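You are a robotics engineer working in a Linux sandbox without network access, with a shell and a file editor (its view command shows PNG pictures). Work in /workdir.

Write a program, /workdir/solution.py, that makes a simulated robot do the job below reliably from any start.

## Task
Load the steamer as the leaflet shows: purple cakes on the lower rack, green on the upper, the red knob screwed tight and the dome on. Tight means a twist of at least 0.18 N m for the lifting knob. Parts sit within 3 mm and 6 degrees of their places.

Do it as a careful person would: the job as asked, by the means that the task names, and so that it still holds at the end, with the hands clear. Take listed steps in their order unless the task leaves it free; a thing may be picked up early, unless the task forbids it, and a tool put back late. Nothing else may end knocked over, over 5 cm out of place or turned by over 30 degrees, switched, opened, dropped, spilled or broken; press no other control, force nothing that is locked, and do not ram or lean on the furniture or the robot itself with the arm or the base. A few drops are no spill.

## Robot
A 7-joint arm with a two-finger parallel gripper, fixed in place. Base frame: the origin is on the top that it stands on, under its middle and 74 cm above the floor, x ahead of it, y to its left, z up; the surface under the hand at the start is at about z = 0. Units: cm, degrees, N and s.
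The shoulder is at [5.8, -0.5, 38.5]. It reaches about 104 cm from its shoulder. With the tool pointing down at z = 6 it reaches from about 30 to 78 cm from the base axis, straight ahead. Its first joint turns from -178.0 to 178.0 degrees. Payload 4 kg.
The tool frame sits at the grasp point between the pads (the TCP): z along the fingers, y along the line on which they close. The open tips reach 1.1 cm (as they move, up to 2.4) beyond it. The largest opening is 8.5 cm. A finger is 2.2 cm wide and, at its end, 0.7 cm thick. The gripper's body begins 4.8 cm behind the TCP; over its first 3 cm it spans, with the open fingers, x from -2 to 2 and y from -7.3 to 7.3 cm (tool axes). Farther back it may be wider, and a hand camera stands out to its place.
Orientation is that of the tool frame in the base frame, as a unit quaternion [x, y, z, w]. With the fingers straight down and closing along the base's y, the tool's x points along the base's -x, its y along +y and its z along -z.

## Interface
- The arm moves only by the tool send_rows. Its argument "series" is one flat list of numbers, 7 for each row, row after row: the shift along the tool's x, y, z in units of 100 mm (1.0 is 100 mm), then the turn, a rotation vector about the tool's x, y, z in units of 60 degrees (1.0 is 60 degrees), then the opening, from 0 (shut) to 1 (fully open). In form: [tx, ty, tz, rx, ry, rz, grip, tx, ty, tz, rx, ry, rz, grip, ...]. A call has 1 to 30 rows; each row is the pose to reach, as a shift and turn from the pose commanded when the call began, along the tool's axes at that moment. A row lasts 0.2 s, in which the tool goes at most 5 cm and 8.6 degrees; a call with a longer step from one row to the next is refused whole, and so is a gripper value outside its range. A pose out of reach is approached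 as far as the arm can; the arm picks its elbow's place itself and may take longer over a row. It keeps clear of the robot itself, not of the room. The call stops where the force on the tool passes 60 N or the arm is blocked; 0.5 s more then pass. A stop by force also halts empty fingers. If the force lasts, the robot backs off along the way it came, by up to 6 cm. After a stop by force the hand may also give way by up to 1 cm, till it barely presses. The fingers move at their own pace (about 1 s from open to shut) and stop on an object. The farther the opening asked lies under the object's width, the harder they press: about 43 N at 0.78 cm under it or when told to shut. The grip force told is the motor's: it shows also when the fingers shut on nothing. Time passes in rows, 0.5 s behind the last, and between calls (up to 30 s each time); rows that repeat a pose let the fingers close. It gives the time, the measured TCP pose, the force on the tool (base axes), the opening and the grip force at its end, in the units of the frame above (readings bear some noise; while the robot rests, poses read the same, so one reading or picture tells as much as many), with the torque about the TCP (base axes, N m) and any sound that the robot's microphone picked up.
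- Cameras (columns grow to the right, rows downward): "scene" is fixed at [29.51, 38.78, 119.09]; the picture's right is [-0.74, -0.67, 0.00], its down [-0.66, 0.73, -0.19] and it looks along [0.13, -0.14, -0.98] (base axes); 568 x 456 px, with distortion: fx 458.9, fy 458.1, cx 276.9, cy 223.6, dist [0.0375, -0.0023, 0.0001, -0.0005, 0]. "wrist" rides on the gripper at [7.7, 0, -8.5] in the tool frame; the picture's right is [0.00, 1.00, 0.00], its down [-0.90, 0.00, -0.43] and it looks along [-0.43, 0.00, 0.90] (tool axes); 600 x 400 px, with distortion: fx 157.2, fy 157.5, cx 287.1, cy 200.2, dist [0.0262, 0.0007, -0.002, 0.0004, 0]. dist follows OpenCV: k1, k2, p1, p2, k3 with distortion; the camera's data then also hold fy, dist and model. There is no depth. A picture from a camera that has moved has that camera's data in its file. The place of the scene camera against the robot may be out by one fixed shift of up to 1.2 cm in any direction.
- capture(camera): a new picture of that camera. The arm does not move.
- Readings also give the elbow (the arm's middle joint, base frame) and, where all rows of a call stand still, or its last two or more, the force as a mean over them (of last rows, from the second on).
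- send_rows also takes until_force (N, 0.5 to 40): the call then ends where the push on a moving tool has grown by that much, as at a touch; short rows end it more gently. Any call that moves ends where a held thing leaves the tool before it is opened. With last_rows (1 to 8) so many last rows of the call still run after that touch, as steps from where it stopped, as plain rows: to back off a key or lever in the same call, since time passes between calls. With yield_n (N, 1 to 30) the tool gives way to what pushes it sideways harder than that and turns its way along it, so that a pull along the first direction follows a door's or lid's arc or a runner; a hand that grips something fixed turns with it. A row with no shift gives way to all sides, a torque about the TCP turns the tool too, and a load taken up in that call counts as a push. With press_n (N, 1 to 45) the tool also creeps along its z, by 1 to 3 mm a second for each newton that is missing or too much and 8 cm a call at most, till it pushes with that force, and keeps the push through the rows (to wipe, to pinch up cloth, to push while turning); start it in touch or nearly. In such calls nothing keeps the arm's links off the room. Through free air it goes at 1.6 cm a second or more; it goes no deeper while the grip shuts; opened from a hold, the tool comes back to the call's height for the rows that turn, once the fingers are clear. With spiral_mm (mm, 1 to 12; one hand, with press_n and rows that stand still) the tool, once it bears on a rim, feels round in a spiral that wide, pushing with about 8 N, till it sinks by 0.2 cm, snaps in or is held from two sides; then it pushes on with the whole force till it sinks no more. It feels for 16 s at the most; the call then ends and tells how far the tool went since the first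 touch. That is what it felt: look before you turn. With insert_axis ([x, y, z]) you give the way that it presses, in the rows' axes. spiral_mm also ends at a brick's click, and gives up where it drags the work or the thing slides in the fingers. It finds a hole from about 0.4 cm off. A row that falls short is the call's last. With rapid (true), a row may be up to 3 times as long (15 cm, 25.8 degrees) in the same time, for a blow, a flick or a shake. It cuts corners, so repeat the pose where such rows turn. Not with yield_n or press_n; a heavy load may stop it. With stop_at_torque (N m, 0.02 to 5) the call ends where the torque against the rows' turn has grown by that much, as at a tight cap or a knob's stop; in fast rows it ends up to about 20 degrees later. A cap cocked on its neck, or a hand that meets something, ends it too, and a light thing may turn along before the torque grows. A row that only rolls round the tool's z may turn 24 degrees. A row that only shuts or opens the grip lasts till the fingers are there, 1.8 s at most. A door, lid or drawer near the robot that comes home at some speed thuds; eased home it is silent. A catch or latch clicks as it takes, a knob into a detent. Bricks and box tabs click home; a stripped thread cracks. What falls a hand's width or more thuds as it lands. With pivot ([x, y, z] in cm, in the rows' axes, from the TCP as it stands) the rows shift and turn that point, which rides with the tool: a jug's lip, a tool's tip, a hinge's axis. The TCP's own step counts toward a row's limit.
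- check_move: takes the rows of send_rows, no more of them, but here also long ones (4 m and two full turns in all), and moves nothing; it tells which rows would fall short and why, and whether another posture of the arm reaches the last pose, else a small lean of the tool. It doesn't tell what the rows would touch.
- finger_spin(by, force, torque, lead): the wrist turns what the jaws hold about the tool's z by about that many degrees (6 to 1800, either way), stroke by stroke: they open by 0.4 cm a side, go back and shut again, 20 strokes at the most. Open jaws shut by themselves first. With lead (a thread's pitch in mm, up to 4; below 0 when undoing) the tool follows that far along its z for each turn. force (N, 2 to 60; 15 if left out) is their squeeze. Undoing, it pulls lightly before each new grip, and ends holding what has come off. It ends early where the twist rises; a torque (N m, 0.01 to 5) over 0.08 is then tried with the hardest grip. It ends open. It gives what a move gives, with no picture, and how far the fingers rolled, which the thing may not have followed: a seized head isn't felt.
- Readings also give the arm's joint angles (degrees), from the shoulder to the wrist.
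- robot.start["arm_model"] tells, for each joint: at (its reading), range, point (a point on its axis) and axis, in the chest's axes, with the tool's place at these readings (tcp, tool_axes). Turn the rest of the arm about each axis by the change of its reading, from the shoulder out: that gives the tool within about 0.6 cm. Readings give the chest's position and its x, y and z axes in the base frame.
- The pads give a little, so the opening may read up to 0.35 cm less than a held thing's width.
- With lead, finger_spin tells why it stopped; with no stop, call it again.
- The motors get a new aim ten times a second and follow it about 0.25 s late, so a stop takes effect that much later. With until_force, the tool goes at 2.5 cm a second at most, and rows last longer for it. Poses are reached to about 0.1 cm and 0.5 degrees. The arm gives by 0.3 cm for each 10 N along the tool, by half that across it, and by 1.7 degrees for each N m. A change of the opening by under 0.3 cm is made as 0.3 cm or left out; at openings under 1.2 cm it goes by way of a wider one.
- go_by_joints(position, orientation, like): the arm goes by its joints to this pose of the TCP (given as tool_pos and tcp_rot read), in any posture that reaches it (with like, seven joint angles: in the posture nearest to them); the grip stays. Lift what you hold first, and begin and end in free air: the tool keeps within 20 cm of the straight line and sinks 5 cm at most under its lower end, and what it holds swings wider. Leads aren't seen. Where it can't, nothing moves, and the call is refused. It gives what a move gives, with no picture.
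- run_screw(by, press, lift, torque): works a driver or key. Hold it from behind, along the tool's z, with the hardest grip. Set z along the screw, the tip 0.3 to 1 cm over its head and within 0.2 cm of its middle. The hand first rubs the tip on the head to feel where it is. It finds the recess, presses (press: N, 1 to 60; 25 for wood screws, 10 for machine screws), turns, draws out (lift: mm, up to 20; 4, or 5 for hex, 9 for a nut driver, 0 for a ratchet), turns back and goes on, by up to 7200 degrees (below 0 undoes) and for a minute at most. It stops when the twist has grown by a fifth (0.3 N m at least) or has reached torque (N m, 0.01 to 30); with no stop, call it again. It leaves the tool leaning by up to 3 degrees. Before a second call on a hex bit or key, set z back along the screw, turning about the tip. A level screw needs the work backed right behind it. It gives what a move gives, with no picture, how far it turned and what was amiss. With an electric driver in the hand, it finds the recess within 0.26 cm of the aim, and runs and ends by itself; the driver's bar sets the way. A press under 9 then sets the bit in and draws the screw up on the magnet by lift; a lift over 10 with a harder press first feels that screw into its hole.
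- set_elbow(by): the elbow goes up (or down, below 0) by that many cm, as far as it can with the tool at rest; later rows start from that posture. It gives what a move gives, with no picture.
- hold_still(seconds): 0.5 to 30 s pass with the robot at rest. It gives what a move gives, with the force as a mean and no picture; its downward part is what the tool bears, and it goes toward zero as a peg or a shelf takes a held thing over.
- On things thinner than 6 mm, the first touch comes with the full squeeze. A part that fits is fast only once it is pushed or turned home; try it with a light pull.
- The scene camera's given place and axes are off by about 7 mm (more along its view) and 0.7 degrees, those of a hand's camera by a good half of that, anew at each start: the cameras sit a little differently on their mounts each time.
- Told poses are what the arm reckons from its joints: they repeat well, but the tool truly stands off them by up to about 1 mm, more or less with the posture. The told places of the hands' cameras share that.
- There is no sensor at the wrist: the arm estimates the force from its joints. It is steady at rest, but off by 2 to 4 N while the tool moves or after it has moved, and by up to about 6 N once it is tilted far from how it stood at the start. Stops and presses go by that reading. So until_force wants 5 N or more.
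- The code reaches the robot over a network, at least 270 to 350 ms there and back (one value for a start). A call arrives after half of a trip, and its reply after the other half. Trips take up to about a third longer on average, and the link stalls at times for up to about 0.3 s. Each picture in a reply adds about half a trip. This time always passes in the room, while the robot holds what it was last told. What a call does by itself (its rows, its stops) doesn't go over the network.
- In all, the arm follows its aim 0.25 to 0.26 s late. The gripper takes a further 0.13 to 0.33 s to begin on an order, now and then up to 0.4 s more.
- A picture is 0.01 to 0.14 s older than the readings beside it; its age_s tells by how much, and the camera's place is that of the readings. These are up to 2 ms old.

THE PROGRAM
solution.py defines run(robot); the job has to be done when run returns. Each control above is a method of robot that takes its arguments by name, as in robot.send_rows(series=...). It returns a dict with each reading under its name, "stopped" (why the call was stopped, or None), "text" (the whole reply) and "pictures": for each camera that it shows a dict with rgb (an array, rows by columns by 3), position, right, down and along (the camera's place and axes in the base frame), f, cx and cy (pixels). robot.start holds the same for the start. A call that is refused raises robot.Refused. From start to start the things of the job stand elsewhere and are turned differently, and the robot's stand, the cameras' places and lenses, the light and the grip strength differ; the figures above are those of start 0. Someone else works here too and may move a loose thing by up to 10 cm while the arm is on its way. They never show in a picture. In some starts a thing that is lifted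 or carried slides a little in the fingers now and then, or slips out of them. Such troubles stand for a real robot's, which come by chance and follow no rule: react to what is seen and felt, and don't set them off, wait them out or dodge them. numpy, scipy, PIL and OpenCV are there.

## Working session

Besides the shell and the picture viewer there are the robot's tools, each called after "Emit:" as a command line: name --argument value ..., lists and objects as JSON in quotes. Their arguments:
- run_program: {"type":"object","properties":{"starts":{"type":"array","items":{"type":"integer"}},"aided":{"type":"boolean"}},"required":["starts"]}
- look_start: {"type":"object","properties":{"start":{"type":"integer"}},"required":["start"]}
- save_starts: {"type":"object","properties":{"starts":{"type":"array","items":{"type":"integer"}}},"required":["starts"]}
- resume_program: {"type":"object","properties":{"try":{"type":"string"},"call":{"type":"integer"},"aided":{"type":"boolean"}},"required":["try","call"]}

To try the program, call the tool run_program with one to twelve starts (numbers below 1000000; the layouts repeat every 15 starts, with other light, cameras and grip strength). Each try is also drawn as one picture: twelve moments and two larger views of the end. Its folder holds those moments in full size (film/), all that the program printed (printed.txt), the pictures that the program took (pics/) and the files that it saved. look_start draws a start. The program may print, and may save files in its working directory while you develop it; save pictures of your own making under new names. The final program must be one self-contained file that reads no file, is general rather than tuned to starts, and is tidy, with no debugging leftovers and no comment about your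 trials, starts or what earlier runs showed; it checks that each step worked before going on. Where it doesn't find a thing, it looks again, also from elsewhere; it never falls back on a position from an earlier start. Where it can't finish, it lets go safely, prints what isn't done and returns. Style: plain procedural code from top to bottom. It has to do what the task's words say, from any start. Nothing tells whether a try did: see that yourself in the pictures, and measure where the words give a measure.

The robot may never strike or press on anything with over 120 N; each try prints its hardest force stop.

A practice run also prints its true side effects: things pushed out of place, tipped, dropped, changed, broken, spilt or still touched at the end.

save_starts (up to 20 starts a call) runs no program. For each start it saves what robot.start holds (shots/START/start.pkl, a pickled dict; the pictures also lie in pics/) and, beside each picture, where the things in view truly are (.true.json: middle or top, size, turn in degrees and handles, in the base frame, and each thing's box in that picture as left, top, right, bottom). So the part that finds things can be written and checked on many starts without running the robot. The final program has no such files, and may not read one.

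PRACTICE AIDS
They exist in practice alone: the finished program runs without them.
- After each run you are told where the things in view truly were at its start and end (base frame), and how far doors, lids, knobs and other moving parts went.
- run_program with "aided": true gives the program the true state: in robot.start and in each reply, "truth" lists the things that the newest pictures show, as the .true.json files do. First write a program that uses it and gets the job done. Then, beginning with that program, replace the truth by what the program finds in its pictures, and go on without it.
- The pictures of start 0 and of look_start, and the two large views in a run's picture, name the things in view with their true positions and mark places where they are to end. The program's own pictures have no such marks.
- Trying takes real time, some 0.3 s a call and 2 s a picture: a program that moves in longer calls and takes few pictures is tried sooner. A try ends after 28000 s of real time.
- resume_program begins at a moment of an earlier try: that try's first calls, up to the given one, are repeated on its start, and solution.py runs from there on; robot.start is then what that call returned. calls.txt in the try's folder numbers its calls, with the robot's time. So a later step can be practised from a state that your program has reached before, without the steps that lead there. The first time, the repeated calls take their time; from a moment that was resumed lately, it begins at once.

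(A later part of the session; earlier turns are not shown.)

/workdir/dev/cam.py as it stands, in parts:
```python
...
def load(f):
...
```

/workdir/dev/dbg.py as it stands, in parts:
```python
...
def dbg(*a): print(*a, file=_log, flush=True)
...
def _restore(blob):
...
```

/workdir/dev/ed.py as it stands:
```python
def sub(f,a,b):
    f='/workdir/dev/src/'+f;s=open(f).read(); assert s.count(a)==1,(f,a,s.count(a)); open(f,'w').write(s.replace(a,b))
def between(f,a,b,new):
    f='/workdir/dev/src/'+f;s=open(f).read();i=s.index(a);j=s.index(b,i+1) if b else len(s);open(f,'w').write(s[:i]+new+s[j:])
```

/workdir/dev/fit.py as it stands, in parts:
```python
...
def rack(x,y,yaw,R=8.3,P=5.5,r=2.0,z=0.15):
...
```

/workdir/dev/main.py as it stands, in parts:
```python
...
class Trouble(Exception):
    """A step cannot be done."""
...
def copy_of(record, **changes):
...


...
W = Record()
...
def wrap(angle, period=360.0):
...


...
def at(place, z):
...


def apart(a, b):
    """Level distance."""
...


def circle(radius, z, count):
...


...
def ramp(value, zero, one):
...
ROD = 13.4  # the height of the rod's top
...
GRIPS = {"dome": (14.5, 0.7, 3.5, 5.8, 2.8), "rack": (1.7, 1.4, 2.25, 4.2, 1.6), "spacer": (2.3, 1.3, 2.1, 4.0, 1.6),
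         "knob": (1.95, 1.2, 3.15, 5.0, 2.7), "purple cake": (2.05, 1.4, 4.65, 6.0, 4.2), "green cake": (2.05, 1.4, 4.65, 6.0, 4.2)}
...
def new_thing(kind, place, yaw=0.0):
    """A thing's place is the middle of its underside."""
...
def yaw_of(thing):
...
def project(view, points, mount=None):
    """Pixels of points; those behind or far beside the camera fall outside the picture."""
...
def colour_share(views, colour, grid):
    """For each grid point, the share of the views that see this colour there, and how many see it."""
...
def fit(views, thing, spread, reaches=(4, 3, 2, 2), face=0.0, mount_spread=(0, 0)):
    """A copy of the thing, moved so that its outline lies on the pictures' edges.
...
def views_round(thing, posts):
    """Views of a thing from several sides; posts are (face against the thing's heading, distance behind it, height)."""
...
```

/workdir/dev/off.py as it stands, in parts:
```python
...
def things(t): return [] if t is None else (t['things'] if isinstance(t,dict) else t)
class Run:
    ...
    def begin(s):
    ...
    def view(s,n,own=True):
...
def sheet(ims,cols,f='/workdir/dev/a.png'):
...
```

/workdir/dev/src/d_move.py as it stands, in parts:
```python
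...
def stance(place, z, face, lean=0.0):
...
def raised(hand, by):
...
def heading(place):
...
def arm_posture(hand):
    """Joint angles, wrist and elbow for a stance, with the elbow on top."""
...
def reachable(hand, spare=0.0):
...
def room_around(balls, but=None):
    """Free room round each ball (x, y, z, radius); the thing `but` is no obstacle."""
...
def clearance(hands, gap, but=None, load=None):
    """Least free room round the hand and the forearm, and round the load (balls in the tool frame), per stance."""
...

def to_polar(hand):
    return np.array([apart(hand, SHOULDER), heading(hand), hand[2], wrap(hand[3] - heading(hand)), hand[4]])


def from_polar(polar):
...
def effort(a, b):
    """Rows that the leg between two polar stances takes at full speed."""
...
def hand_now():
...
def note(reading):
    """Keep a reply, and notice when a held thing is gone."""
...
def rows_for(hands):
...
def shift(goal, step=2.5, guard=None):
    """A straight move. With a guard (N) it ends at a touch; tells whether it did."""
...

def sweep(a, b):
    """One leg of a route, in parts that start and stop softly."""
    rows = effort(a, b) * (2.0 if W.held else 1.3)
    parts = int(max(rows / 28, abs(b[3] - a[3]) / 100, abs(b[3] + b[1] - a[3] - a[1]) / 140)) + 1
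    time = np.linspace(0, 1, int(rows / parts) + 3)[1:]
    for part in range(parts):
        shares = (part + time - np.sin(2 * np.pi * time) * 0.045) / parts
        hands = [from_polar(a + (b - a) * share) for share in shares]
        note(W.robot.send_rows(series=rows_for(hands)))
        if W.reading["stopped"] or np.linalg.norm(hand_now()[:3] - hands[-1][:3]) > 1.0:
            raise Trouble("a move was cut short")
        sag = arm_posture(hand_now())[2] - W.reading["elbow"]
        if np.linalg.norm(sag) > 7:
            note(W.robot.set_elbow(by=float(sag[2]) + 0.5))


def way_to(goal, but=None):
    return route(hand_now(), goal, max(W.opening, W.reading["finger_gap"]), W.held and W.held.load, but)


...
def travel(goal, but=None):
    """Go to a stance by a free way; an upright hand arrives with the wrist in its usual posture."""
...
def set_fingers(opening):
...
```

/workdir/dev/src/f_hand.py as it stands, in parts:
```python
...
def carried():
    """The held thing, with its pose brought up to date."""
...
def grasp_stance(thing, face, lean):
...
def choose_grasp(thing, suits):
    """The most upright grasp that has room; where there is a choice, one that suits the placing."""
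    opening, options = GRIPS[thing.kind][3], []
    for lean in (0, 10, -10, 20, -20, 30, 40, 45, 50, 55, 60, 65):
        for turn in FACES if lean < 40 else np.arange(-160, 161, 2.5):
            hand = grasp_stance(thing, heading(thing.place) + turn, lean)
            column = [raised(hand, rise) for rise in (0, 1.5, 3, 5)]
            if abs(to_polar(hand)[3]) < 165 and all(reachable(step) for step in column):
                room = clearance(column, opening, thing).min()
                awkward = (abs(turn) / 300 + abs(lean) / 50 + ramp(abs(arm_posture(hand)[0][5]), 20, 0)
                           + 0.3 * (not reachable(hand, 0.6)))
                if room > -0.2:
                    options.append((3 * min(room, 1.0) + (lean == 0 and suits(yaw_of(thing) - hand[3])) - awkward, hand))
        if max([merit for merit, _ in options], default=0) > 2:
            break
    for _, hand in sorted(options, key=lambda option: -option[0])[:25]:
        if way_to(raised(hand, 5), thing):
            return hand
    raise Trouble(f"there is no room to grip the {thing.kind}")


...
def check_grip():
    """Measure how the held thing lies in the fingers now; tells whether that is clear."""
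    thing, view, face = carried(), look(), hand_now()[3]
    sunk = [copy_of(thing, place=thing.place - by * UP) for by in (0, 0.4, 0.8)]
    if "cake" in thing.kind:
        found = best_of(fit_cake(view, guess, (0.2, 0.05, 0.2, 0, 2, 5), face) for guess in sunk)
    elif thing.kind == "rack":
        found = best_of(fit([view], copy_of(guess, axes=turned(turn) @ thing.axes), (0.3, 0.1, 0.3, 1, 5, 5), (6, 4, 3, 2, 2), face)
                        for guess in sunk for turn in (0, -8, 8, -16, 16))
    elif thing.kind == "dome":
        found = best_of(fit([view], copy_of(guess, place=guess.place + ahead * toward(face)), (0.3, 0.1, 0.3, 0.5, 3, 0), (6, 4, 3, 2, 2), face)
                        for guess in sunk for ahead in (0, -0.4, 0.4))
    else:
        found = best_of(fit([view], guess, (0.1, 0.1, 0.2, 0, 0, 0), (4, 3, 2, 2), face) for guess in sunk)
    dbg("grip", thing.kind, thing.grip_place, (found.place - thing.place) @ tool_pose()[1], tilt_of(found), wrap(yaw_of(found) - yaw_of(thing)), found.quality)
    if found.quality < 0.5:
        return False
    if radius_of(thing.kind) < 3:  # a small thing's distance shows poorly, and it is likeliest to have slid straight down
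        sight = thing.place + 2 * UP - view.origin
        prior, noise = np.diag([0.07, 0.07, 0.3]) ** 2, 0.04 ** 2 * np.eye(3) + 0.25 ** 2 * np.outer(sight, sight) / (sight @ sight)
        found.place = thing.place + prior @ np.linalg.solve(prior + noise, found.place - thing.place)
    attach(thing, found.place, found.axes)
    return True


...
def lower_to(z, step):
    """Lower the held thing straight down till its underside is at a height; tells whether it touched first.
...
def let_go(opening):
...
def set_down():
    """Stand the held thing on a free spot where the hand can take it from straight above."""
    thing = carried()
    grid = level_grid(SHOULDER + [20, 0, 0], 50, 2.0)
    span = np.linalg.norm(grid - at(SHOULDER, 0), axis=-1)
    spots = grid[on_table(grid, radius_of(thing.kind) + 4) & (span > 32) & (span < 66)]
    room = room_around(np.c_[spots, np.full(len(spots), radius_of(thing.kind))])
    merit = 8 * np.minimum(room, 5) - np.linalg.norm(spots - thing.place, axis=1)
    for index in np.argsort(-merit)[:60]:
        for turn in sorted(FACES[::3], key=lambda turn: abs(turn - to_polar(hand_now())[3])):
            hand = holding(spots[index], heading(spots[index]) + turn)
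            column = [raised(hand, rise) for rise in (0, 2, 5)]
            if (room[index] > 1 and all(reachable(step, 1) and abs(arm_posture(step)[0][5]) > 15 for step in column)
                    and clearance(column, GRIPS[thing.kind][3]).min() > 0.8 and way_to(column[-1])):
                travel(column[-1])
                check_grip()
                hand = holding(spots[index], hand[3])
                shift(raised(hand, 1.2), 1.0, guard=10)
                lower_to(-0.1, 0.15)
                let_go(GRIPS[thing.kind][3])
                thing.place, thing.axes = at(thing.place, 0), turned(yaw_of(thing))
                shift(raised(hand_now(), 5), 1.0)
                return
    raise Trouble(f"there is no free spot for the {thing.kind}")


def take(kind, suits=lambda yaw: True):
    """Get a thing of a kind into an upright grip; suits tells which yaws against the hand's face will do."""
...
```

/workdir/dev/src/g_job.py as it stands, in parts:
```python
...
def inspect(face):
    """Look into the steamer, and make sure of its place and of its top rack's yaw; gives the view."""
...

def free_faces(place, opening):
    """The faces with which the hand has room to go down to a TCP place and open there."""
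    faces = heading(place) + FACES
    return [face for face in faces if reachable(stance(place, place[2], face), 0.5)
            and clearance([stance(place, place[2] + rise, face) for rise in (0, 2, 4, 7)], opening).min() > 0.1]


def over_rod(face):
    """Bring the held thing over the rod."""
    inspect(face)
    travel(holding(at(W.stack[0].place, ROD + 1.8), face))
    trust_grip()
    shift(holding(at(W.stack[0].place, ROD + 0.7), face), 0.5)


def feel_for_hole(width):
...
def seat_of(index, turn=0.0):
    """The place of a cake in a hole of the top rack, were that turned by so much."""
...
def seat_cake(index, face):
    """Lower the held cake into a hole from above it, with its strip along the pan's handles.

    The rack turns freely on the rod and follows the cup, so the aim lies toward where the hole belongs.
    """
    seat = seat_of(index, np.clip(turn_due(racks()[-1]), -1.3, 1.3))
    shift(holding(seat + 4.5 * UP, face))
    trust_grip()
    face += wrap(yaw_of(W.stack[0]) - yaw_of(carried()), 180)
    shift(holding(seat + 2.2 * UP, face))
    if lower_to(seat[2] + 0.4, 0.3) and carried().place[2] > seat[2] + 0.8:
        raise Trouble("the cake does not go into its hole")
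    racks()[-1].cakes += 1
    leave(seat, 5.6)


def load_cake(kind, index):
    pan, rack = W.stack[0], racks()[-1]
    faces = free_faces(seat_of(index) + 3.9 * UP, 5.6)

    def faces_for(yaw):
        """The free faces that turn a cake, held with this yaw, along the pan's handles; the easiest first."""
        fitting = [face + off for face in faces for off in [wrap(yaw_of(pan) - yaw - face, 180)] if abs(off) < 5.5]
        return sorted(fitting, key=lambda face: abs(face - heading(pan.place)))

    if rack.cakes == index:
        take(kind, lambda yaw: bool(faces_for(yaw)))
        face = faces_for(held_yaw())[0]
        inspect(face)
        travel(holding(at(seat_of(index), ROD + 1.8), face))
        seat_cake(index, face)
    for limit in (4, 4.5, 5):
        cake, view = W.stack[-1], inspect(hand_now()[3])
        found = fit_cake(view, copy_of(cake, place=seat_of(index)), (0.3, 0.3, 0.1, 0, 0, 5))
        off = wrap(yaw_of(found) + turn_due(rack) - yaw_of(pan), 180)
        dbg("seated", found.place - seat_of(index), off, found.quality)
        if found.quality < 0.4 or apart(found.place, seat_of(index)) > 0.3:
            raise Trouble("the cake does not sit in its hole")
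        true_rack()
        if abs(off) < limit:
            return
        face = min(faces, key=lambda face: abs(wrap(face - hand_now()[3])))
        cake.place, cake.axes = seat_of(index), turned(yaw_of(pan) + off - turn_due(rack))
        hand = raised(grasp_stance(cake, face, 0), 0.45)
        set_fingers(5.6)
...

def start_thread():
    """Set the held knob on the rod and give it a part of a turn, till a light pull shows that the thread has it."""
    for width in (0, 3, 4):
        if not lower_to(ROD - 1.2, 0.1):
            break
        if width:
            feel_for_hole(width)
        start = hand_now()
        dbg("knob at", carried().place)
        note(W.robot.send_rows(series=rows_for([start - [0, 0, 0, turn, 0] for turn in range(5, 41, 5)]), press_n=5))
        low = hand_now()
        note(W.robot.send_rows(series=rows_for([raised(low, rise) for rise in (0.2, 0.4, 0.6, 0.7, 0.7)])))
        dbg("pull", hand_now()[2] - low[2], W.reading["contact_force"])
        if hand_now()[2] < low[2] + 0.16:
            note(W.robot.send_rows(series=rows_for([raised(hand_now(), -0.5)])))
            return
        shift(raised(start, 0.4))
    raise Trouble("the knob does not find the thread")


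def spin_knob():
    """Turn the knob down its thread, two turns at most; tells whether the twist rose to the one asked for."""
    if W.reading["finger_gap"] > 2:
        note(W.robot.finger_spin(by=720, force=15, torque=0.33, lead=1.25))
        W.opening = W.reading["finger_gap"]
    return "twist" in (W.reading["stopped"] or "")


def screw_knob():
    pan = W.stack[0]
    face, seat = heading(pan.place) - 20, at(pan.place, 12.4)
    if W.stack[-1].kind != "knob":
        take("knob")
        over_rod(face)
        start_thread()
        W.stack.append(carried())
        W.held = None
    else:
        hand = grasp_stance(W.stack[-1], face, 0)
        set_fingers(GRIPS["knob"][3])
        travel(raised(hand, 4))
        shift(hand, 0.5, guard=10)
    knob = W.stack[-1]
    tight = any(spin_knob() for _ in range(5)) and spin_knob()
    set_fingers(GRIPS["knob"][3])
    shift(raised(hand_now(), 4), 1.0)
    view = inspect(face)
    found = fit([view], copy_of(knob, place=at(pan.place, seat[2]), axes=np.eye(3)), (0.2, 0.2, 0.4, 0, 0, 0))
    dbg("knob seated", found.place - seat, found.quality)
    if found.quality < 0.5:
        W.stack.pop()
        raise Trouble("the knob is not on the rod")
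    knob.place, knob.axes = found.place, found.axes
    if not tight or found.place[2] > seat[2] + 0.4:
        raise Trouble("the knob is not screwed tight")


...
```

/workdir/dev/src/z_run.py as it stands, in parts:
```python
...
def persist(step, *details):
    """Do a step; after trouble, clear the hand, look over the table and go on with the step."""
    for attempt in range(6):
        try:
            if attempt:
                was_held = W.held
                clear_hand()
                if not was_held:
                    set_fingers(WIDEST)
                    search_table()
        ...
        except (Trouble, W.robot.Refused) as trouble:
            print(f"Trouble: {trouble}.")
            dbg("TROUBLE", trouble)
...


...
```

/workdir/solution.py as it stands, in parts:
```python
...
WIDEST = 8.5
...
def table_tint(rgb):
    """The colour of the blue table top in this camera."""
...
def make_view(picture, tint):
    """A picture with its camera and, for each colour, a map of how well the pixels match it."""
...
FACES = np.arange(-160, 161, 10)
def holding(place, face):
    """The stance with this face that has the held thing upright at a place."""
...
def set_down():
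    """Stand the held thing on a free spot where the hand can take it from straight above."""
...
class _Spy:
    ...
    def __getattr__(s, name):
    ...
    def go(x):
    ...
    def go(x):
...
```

```bash
cd /workdir/dev && python3 - <<'F'
from ed import *
# --- elbow
sub('d_move.py','''def to_polar(hand):''','''def elbow_room(elbow):
    return room_around(np.r_[elbow, 5.5][None])[0]


def to_polar(hand):''')
between('d_move.py','def sweep(a, b):','def way_to','''def raise_elbow(slack):
    """Bring the elbow back on top when the arm has let it wander sideways."""
    for _ in range(2):
        if np.linalg.norm(arm_posture(hand_now())[2] - W.reading["elbow"]) < slack:
            return
        note(W.robot.set_elbow(by=20))
    if elbow_room(W.reading["elbow"]) < min(3, elbow_room(arm_posture(hand_now())[2]) - 6):
        raise Trouble("the elbow is too near to something")


def sweep(a, b):
    """One leg of a route, in parts that start and stop softly.

    The parts are short where the elbow has little room, and where a nearly straight wrist makes it wander.
    """
    postures = [arm_posture(from_polar(polar)) for polar in np.linspace(a, b, 9)]
    wary = any(abs(joints[5]) < 25 or elbow_room(elbow) < 14 for joints, _, elbow in postures)
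    rows = effort(a, b) * (2.0 if W.held else 1.3)
    parts = int(max(rows / 28, abs(b[3] - a[3]) / 100, abs(b[3] + b[1] - a[3] - a[1]) / 140, wary * effort(a, b) / 2.5)) + 1
    time = np.linspace(0, 1, int(rows / parts) + 3)[1:]
    for part in range(parts):
        shares = (part + time - np.sin(2 * np.pi * time) * 0.045) / parts
        hands = [from_polar(a + (b - a) * share) for share in shares]
        note(W.robot.send_rows(series=rows_for(hands)))
        if W.reading["stopped"] or np.linalg.norm(hand_now()[:3] - hands[-1][:3]) > 1.0:
            raise Trouble("a move was cut short")
        raise_elbow(6 if wary else 7)


''')
sub('f_hand.py','''                awkward = (abs(turn) / 300 + abs(lean) / 50 + ramp(abs(arm_posture(hand)[0][5]), 20, 0)
                           + 0.3 * (not reachable(hand, 0.6)))''','''                joints, _, elbow = arm_posture(hand)
                awkward = (abs(turn) / 300 + abs(lean) / 50 + ramp(abs(joints[5]), 20, 0) + 0.3 * (not reachable(hand, 0.6))
                           + 0.5 * ramp(elbow_room(elbow), 10, 0))''')
sub('f_hand.py','''            if (room[index] > 1 and all(reachable(step, 1) and abs(arm_posture(step)[0][5]) > 15 for step in column)
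''','''            if (room[index] > 1 and all(reachable(step, 1) and abs(arm_posture(step)[0][5]) > 15 for step in column)
                    and elbow_room(arm_posture(hand)[2]) > 14
''')
# --- slides go both ways
sub('f_hand.py','for by in (0, 0.4, 0.8)]','for by in (0, 0.4, -0.4, 0.8, -0.8)]')
sub('f_hand.py','sunk = [','slid = [')
s=open('src/f_hand.py').read().replace('in sunk','in slid').replace('likeliest to have slid straight down','likeliest to have slid along the fingers');open('src/f_hand.py','w').write(s)
# --- faces at the holes
between('g_job.py','def free_faces','def over_rod','''def room_at_hole(index, face):
    """The room that the hand has to go down to a hole of the top rack and open there."""
    column = [stance(seat_of(index), seat_of(index)[2] + rise, face) for rise in (3.9, 6, 8, 11)]
    return clearance(column, 5.6).min() if reachable(column[0], 0.5) else -1


''')
sub('g_job.py','''    face += wrap(yaw_of(W.stack[0]) - yaw_of(carried()), 180)
''','''    face += wrap(yaw_of(W.stack[0]) - yaw_of(carried()), 180)
    if room_at_hole(index, face) < 0:
        raise Trouble("the cake has turned in the fingers")
''')
between('g_job.py','''    faces = free_faces(seat_of''','''    if rack.cakes == index:''','''    faces = heading(pan.place) + np.arange(-160, 161, 2)
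    faces = faces[np.convolve([room_at_hole(index, face) > 0.1 for face in faces], np.ones(5), "same") > 4.5]

    def faces_for(yaw):
        """The free faces that turn a cake, held with this yaw, along the pan's handles; the easiest first."""
        return sorted(faces[abs(wrap(yaw_of(pan) - yaw - faces, 180)) <= 1], key=lambda face: abs(face - heading(pan.place)))

''')
sub('g_job.py','''        if found.quality < 0.4 or apart(found.place, seat_of(index)) > 0.3:''','''        shown = colour_share([view], kind.split()[0], seat_of(index) + circle(1.5, 3.3, 24)[None])[0].mean()
        dbg("shown", shown)
        if shown < 0.4 or found.quality < 0.25 or apart(found.place, seat_of(index)) > 0.3:''')
# --- knob
between('g_job.py','def start_thread():','def spin_knob','''def holds_fast():
    """Pull lightly on the held thing; tells whether it stays where it is."""
    low = hand_now()[2]
    for _ in range(6):
        note(W.robot.send_rows(series=rows_for([raised(hand_now(), 0.15)] * 2)))
        dbg("pull", hand_now()[2] - low, W.reading["contact_force"])
        if hand_now()[2] > low + 0.16 or W.reading["contact_force"][2] < -5.5:
            break
    return hand_now()[2] <= low + 0.16


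def start_thread():
    """Set the held knob on the rod and give it a part of a turn, till a light pull shows that the thread has it."""
    for width in (0, 3, 4):
        if not lower_to(ROD - 1.2, 0.1):
            break
        if width:
            feel_for_hole(width)
        start = hand_now()
        dbg("knob at", carried().place)
        note(W.robot.send_rows(series=rows_for([start - [0, 0, 0, turn, 0] for turn in range(5, 41, 5)]), press_n=5))
        if holds_fast():
            return
        shift(raised(start, 0.4))
    raise Trouble("the knob does not find the thread")


''')
between('g_job.py','''    if W.stack[-1].kind != "knob":''','''    tight = any''','''    if W.stack[-1].kind != "knob":
        take("knob")
        over_rod(face)
        start_thread()
        W.stack.append(let_go(GRIPS["knob"][3]))
        hand = grasp_stance(W.stack[-1], face - 40, 0)
    else:
        hand = grasp_stance(W.stack[-1], face - 40, 0)
        set_fingers(GRIPS["knob"][3])
        travel(raised(hand, 4))
    shift(hand, 0.5, guard=10)
    knob = W.stack[-1]
''')
sub('g_job.py','''    found = fit([view], copy_of(knob, place=at(pan.place, seat[2]), axes=np.eye(3)), (0.2, 0.2, 0.4, 0, 0, 0))''','''    found = fit([view], new_thing("knob", at(pan.place, seat)), (0.2, 0.2, 0.4, 0, 0, 0))''')
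sub('g_job.py','face, seat = heading(pan.place) - 20, at(pan.place, 12.4)','face, seat = heading(pan.place) - 20, 12.4')
sub('g_job.py','''    dbg("knob seated", found.place - seat, found.quality)''','''    dbg("knob seated", found.place - at(pan.place, seat), found.quality)''')
sub('g_job.py','found.place[2] > seat[2] + 0.4','found.place[2] > seat + 0.4')
sub('z_run.py','''            print(f"Trouble: {trouble}.")''','''            print(f"Trouble: {trouble}.")''')
F
./mk.sh; grep -n "shown\|def screw_knob" -A0 src/g_job.py; cat > q7.py <<'F'
from off import *
import re
exec("import pickle as _pk\ndef _restore"+open('/workdir/dev/dbg.py').read().split("def _restore")[1])
for s in (26,27,29,30,33,34,35,37):
    r=Run(f'023_start{s}');r.begin();S=pickle.load(open(r.d+'/states.pkl','rb'));T=open(r.d+'/trace.txt').read().split('\n');out=[]
    n=0
    for l in T:
        if re.match(r'\d+ ',l): n=int(l.split()[0])
        if l.startswith('seated'):
            _restore(S[min(k for k in S if k>=n)]);v=r.view(n);c=W.stack[-1]
            out.append(colour_share([v],c.kind.split()[0],c.place+circle(1.5,3.3,24)[None])[0].mean())
    print(s,np.round(out,2))
F
python3 q7.py
```

```text
1505 dev/main.py
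undefined set() unused {'_restore'}
218:        shown = colour_share([view], kind.split()[0], seat_of(index) + circle(1.5, 3.3, 24)[None])[0].mean()
219:        dbg("shown", shown)
220:        if shown < 0.4 or found.quality < 0.25 or apart(found.place, seat_of(index)) > 0.3:
--
273:def screw_knob():
26 [1. 1. 1. 1. 1. 1. 1. 1. 1. 1.]
27 [1. 1. 1. 1. 1. 1. 1. 1. 1. 1.]
29 [1. 1. 1. 1. 1. 1. 1. 1. 1. 1.]
30 [1.   1.   1.   1.   1.   0.89 1.   1.   1.   1.  ]
33 [1.   1.   1.   1.   1.   0.84 1.   1.   1.   1.  ]
34 [1. 1. 1. 1. 1. 1. 1. 1. 1. 1.]
35 [1.   1.   1.   1.   1.   1.   1.   1.   1.   0.27 1.  ]
37 [1. 1. 1. 1. 1. 1. 1. 1. 1. 1.]
```

```bash
cd /workdir/dev && python3 - <<'F'
from ed import *
sub('g_job.py','if shown < 0.4 or found.quality < 0.25 or apart(','if found.quality + 0.2 * shown < 0.4 or apart(')
F
cat > harness.py <<'F'
# usage: python3 harness.py RUN CALL body.py  -> solution.py that restores the state at CALL and runs body(robot)
import sys,pickle,glob,os,zlib,base64
os.system('/workdir/dev/mk.sh')
d=glob.glob(f'/workdir/runs/{sys.argv[1]}*')[0];S=pickle.load(open(d+'/states.pkl','rb'))
print([l.strip() for l in open(d+'/trace.txt') if l.startswith('STEP')])
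blob=base64.b64encode(zlib.compress(S[int(sys.argv[2])]))
open('/workdir/solution.py','a').write(f'''

import zlib as _z, base64 as _b
class _Faulty(_Spy):
    plan = None
    def send_rows(s, **kw):
        who = '>'.join(fr.name for fr in _tb.extract_stack()[:-1] if 'solution' in fr.filename)
        n = len(kw['series']) // 7
        if s.plan and W.held and s.plan[0] in who and n >= s.plan[1]:
            rows = np.array(kw['series']).reshape(-1, 7); k = int(s.plan[2] * n)
            rows[k:, 6] = min((W.held.width + 1.0) / WIDEST, 1); rows = rows[:k + 5]; rows = np.vstack([rows] + [rows[-1:]] * max(0, k + 5 - len(rows)))
            kw['series'] = rows[:30].ravel().tolist(); s.plan = None; dbg('INJECT', W.held.kind, who[-60:])
        return _Spy.__getattr__(s, 'send_rows')(**kw)
def _truth(name, near):
    t = W.robot.capture(camera='wrist')['truth']; T = t['things'] if isinstance(t, dict) else t
    T = [x for x in T if name in x['name']]
    if not T: return None
    x = min(T, key=lambda x: apart(x['centre'], near)); return x['name'], x['centre'], 'tilt', x['tilt'], 'yaw', x['yaw']
def run(robot):
    spy = _Faulty(robot); _restore(_z.decompress(_b.b64decode({blob!r})))
    W.robot, W.reading = spy, robot.start
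    vars(W).setdefault('doubted', []); vars(W).setdefault('fallen', None)
    scene = robot.capture(camera='scene')['pictures']['scene']; W.views = [make_view(scene, table_tint(scene['rgb']))]
    try: body(spy)
    finally: _pk.dump(dict(pics=spy.pics, start={{}}), open('log.pkl', 'wb'))
'''+open(sys.argv[3]).read())
F
cat > body1.py <<'F'
def body(robot):
    pan = W.stack[0]
    def drop(kind, name, plan, go):
        try:
            thing = take(kind); robot.plan = plan; go()
            print('no drop', kind); set_down(); return
        except Trouble as t: print(t)
        if W.held: set_down(); return
        robot.plan = None
        h = hand_now(); set_fingers(8); shift(raised(h, 4))
        print('DROP', kind, plan, 'hand', h.round(1), _truth(name, h), 'pan', pan.place.round(1))
        if thing in W.things: W.things.remove(thing)
    def far(z=18.7):
        h = hand_now(); p = to_polar(h); travel(stance(h, z, h[3]))
        travel(from_polar([p[0], p[1] + (35 if p[1] > 0 else -35) * (1 if abs(p[1]) < 30 else -0.6), z, p[3], 0]))
    drop('purple cake', 'purple', ('sweep', 8, 0.3), far)
    drop('spacer', 'spacer', ('sweep', 8, 0.3), far)
    drop('knob', 'knob', ('sweep', 8, 0.3), far)
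    drop('green cake', 'green', ('sweep', 8, 0.2), far)
    def hover(i):
        face = [f for f in heading(pan.place) + FACES if room_at_hole(i, f) > 0.3][3]
        travel(holding(at(seat_of(i), ROD + 1.8), face)); robot.plan = ('shift', 1, 0); shift(raised(hand_now(), 0.1))
    def view():
        inspect(heading(pan.place)); robot.plan = ('shift', 1, 0); shift(raised(hand_now(), 0.1))
    drop('purple cake', 'purple', None, lambda: hover(2))
    drop('purple cake', 'purple', None, view)
    drop('green cake', 'green', None, lambda: hover(3))
    drop('rack', 'rack', ('sweep', 8, 0.3), far)
    drop('dome', 'dome', ('sweep', 8, 0.3), far)
F
grep STEP ../runs/023_start27/trace.txt | head -8
```

```text
STEP 1 find_steamer
STEP 69 load_spacer 1.6
STEP 90 load_rack 4.7 0
STEP 112 load_cake purple cake 0
STEP 132 load_cake purple cake 1
STEP 166 load_cake purple cake 2
STEP 188 load_cake purple cake 3
STEP 209 load_cake purple cake 4
```

```bash
cd /workdir/dev && python3 harness.py 023_start27 166 body1.py | head -3; sed -n 164,167p ../runs/023_start27/calls.txt
```

```text
1505 dev/main.py
undefined set() unused {'_restore'}
['STEP 1 find_steamer', 'STEP 69 load_spacer 1.6', 'STEP 90 load_rack 4.7 0', 'STEP 112 load_cake purple cake 0', 'STEP 132 load_cake purple cake 1', 'STEP 166 load_cake purple cake 2', 'STEP 188 load_cake purple cake 3', 'STEP 209 load_cake purple cake 4', 'STEP 242 load_spacer 7.0', 'STEP 263 load_rack 10.1 36', 'STEP 285 load_cake green cake 0', 'STEP 337 load_cake green cake 1', 'STEP 359 load_cake green cake 2', 'STEP 379 load_cake green cake 3', 'STEP 414 load_cake green cake 4', 'STEP 434 screw_knob', 'STEP 465 put_dome']
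164 304.9 s send_rows
165 306.4 s send_rows
166 306.7 s capture
167 308.5 s send_rows
```

Emit:
resume_program --try "023_start27" --call 166 --aided true

```text
start 27: the program ran to its end; ended at 647 s after 190 calls; force stops 0; side effects: none; picture: runs/025_start27/film.png
truly, at the start (base frame, cm): spacer tube middle [43.6, 10.4, 1.6], turned -165.0 degrees; steaming rack middle [56.7, 20.0, 1.2], turned -135.0 degrees; purple cake cup middle [24.2, -3.3, 1.9], turned -136.0 degrees; purple cake cup middle [26.2, -18.1, 1.9], turned -102.0 degrees; purple cake cup middle [75.1, 27.8, 1.9], turned -102.0 degrees; purple cake cup middle [33.4, 10.6, 1.9], turned -142.0 degrees; purple cake cup middle [14.2, -24.0, 1.9], turned 36.0 degrees; spacer tube middle [38.5, 15.6, 1.6], turned -3.0 degrees; steaming rack middle [71.0, 7.7, 1.2], turned -135.0 degrees; green cake cup middle [67.9, 38.3, 1.9], turned -68.0 degrees; green cake cup middle [87.1, 12.2, 1.9], turned -51.0 degrees; green cake cup middle [14.7, -5.9, 1.9], turned -23.0 degrees; green cake cup middle [20.9, -33.4, 1.9], turned 47.0 degrees; green cake cup middle [41.6, 37.1, 1.9], turned 22.0 degrees; glass dome middle [38.2, -27.6, 7.6], turned -135.0 degrees; lifting knob middle [32.3, -14.8, 1.2], turned -37.0 degrees
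truly, at the end (base frame, cm): steaming rack middle [48.9, -3.4, 5.9], turned -136.0 degrees; purple cake cup middle [46.1, -8.4, 5.3], turned -136.0 degrees; purple cake cup middle [53.7, -1.1, 5.5], turned 151.0 degrees; purple cake cup middle [78.3, 30.3, 1.9], turned -105.0 degrees; purple cake cup middle [48.0, 2.1, 5.2], turned -135.0 degrees; purple cake cup middle [41.1, -1.8, 6.6], turned 94.0 degrees; spacer tube middle [32.6, 24.9, 1.6], turned 38.0 degrees; steaming rack middle [68.6, 20.0, 1.2], turned -126.0 degrees; green cake cup middle [67.9, 38.3, 1.9], turned -68.0 degrees; green cake cup middle [87.1, 12.2, 1.9], turned -51.0 degrees; green cake cup middle [26.2, 27.7, 1.9], turned 71.0 degrees; green cake cup middle [45.5, -3.5, 7.0], turned -11.0 degrees; green cake cup middle [41.6, 37.1, 1.9], turned 22.0 degrees; glass dome middle [42.0, -23.3, 9.2], turned -127.0 degrees; lifting knob middle [27.3, -21.6, 1.2], turned -58.0 degrees; steamer pan middle [48.8, -3.5, 6.7], turned -135.0 degrees
no drop purple cake
the spacer slipped out of the fingers
DROP spacer ('sweep', 8, 0.3) hand [27.8 28.8 18.8 52.5 -0.2] ('spacer tube', [32.5, 24.6, 1.6], 'tilt', 0, 'yaw', 39.0) pan [48.8 -3.5  0. ]
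the knob slipped out of the fingers
DROP knob ('sweep', 8, 0.3) hand [ 21.7 -25.9  18.7  51.1   0.1] ('lifting knob', [27.3, -21.6, 1.2], 'tilt', 0, 'yaw', -58.0) pan [48.8 -3.5  0. ]
the green cake slipped out of the fingers
DROP green cake ('sweep', 8, 0.2) hand [27.6 24.1 18.7 47.8 -0.3] ('green cake cup', [26.2, 27.7, 1.9], 'tilt', 180, 'yaw', 71.0) pan [48.8 -3.5  0. ]
the purple cake slipped out of the fingers
DROP purple cake None hand [ 53.8  -1.   18.8 225.4  -0.2] ('purple cake cup', [53.7, -1.1, 5.3], 'tilt', 0, 'yaw', 152.0) pan [48.8 -3.5  0. ]
the purple cake slipped out of the fingers
DROP purple cake None hand [41.3 -2.9 18.7 -5.   0. ] ('purple cake cup', [41.4, -2.0, 6.8], 'tilt', 1, 'yaw', 95.0) pan [48.8 -3.5  0. ]
the green cake slipped out of the fingers
DROP green cake None hand [ 43.3  -2.5  18.8 225.4  -0.1] ('green cake cup', [45.5, -3.5, 7.0], 'tilt', 11, 'yaw', -11.0) pan [48.8 -3.5  0. ]
the rack slipped out of the fingers
DROP rack ('sweep', 8, 0.3) hand [65.1 27.9 18.7 25.4 -0.2] ('steaming rack', [68.6, 20.0, 1.2], 'tilt', 0, 'yaw', -126.0) pan [48.8 -3.5  0. ]
the dome slipped out of the fingers
DROP dome ('sweep', 8, 0.3) hand [ 45.5 -15.5  21.2 -21.4   0. ] ('glass dome', [42.0, -23.3, 9.2], 'tilt', 10, 'yaw', -127.0) pan [48.8 -3.5  0. ]
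```

```bash
cd /workdir/dev && cat > body2.py <<'F'
def body(robot):
    pan = W.stack[0]
    def drop(kind, name, lean, where=None):
        thing = take(kind); h = hand_now()
        if where is None:
            travel(stance(h, 12, heading(h), 0)); shift(stance(hand_now(), 12, heading(h), lean))
        else: travel(holding(at(where, 15.2), heading(where)))
        h = carried().place; W.held = None; set_fingers(8); shift(raised(hand_now(), 4)); travel(stance(hand_now(), 22, heading(h)))
        thing.place = at(h, 0); thing.axes = np.eye(3)
        shoot(thing, name)
        W.things.remove(thing); W.clutter = np.vstack([W.clutter, [*h[:2], 4, 5]])
    def shoot(thing, name):
        n = robot.n
        views_round(thing, [(turn, -2, 22) for turn in (-110, 0, 110)]); t = _truth(name, thing.place); m = robot.n
        top = t[1][2]; thing.place = at(t[1], max(top - 1.9, 0))
        views_round(thing, [(turn, 0, top + 9) for turn in (-110, 0, 110)])
        print('SHOT', thing.kind, n, m, robot.n, t)
    drop('spacer', 'spacer', 0, pan.place + [-6, 1, 0])
    drop('purple cake', 'purple', 75)
    drop('knob', 'knob', 70)
    drop('spacer', 'spacer', 70)
    drop('green cake', 'green', 60)
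    drop('green cake', 'green', 0, pan.place + [-3, -9.5, 0])
    drop('rack', 'rack', 0, pan.place + [-3, 12, 0])
F
python3 harness.py 023_start27 69 body2.py | head -2
```

```text
1505 dev/main.py
undefined set() unused {'_restore'}Exception ignored on flushing sys.stdout:
BrokenPipeError: [Errno 32] Broken pipe
```

Emit:
resume_program --try "023_start27" --call 69 --aided true

```text
start 27: the program ran to its end; ended at 902 s after 402 calls; force stops 0; side effects: none; picture: runs/026_start27/film.png
truly, at the start (base frame, cm): spacer tube middle [43.6, 10.4, 1.6], turned -165.0 degrees; steaming rack middle [56.7, 20.0, 1.2], turned -135.0 degrees; purple cake cup middle [24.2, -3.3, 1.9], turned -136.0 degrees; purple cake cup middle [26.2, -18.1, 1.9], turned -102.0 degrees; purple cake cup middle [75.1, 27.8, 1.9], turned -102.0 degrees; purple cake cup middle [33.4, 10.6, 1.9], turned -142.0 degrees; purple cake cup middle [14.2, -24.0, 1.9], turned 36.0 degrees; spacer tube middle [38.5, 15.6, 1.6], turned -3.0 degrees; steaming rack middle [71.0, 7.7, 1.2], turned -135.0 degrees; green cake cup middle [67.9, 38.3, 1.9], turned -68.0 degrees; green cake cup middle [87.1, 12.2, 1.9], turned -51.0 degrees; green cake cup middle [14.7, -5.9, 1.9], turned -23.0 degrees; green cake cup middle [20.9, -33.4, 1.9], turned 47.0 degrees; green cake cup middle [41.6, 37.1, 1.9], turned 22.0 degrees; glass dome middle [38.2, -27.6, 7.6], turned -135.0 degrees; lifting knob middle [32.3, -14.8, 1.2], turned -37.0 degrees
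truly, at the end (base frame, cm): spacer tube middle [42.8, -2.5, 2.2], turned -151.0 degrees; steaming rack middle [46.1, 10.5, 4.1], turned -147.0 degrees; purple cake cup middle [24.2, -3.3, 1.9], turned -136.0 degrees; purple cake cup middle [26.2, -18.1, 1.9], turned -102.0 degrees; purple cake cup middle [75.1, 27.8, 1.9], turned -102.0 degrees; purple cake cup middle [32.4, 9.6, 1.9], turned -140.0 degrees; purple cake cup middle [14.2, -24.0, 1.9], turned 36.0 degrees; spacer tube middle [34.9, 13.2, 1.0], turned -75.0 degrees; steaming rack middle [71.0, 7.7, 1.2], turned -135.0 degrees; green cake cup middle [67.9, 38.3, 1.9], turned -68.0 degrees; green cake cup middle [87.1, 12.2, 1.9], turned -51.0 degrees; green cake cup middle [21.2, -54.7, 2.3], turned 91.0 degrees; green cake cup middle [47.5, -9.9, 2.9], turned 146.0 degrees; green cake cup middle [41.6, 37.1, 1.9], turned 22.0 degrees; glass dome middle [38.2, -27.6, 7.6], turned -135.0 degrees; lifting knob middle [40.1, -14.3, 1.4], turned 84.0 degrees
SHOT spacer 14 26 43 ('spacer tube', [42.8, -2.5, 2.2], 'tilt', 0, 'yaw', -151.0)
SHOT purple cake 61 73 93 ('purple cake cup', [32.4, 9.6, 1.9], 'tilt', 0, 'yaw', -140.0)
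SHOT knob 115 128 145 ('lifting knob', [40.1, -14.3, 1.4], 'tilt', 69, 'yaw', 84.0)
SHOT spacer 177 188 213 ('spacer tube', [39.0, 12.4, 1.0], 'tilt', 90, 'yaw', 12.0)
SHOT green cake 274 287 309 ('green cake cup', [20.9, -33.4, 1.9], 'tilt', 0, 'yaw', 47.0)
SHOT green cake 329 343 360 ('green cake cup', [47.5, -9.9, 2.9], 'tilt', 88, 'yaw', 146.0)
SHOT rack 374 386 401 ('steaming rack', [46.1, 10.5, 4.1], 'tilt', 22, 'yaw', -147.0)
```

```bash
cd /workdir/dev && cat > r1.py <<'F'
from off import *
class R2(Run):
    def __init__(s,d):
        s.d=d=glob.glob(f'/workdir/runs/{d}*')[0];s.pics=pickle.load(open(d+'/log.pkl','rb'))['pics']
        files=sorted(f for f in glob.glob(d+'/pics/*wrist.png'))
        files=files[len(files)-len(s.pics):];s.file=dict(zip(s.pics,files))
if __name__=='__main__':
    r=R2('026');W.held=None;ims=[]
    for kind,a,b,c,p in (('spacer',14,26,43,(42.8,-2.5,2.2)),('knob',115,128,145,(40.1,-14.3,1.4)),('spacer',177,188,213,(39,12.4,1)),('green',329,343,360,(47.5,-9.9,2.9)),('rack',374,386,401,(46.1,10.5,4.1))):
        ns=[n for n in r.pics if a<n<=c and n!=b];print(kind,ns)
        for n in ns[:1]+ns[-3:]:
            v=r.view(n);u=project(v,np.array(p)).astype(int);h=50 if kind!='rack' else 110
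            im=cv2.copyMakeBorder(v.rgb,200,200,200,200,0)[u[1]+200-h:u[1]+200+h,u[0]+200-h:u[0]+200+h,::-1];ims.append(cv2.resize(im,(240,240),interpolation=cv2.INTER_CUBIC))
    sheet(ims,4)
F
python3 r1.py
```

```text
spacer [18, 21, 25, 32, 36, 43]
knob [119, 122, 127, 134, 139, 145]
spacer [180, 183, 187, 196, 203, 213]
green [333, 336, 342, 349, 354, 360]
rack [378, 381, 385, 393, 396, 401]
```

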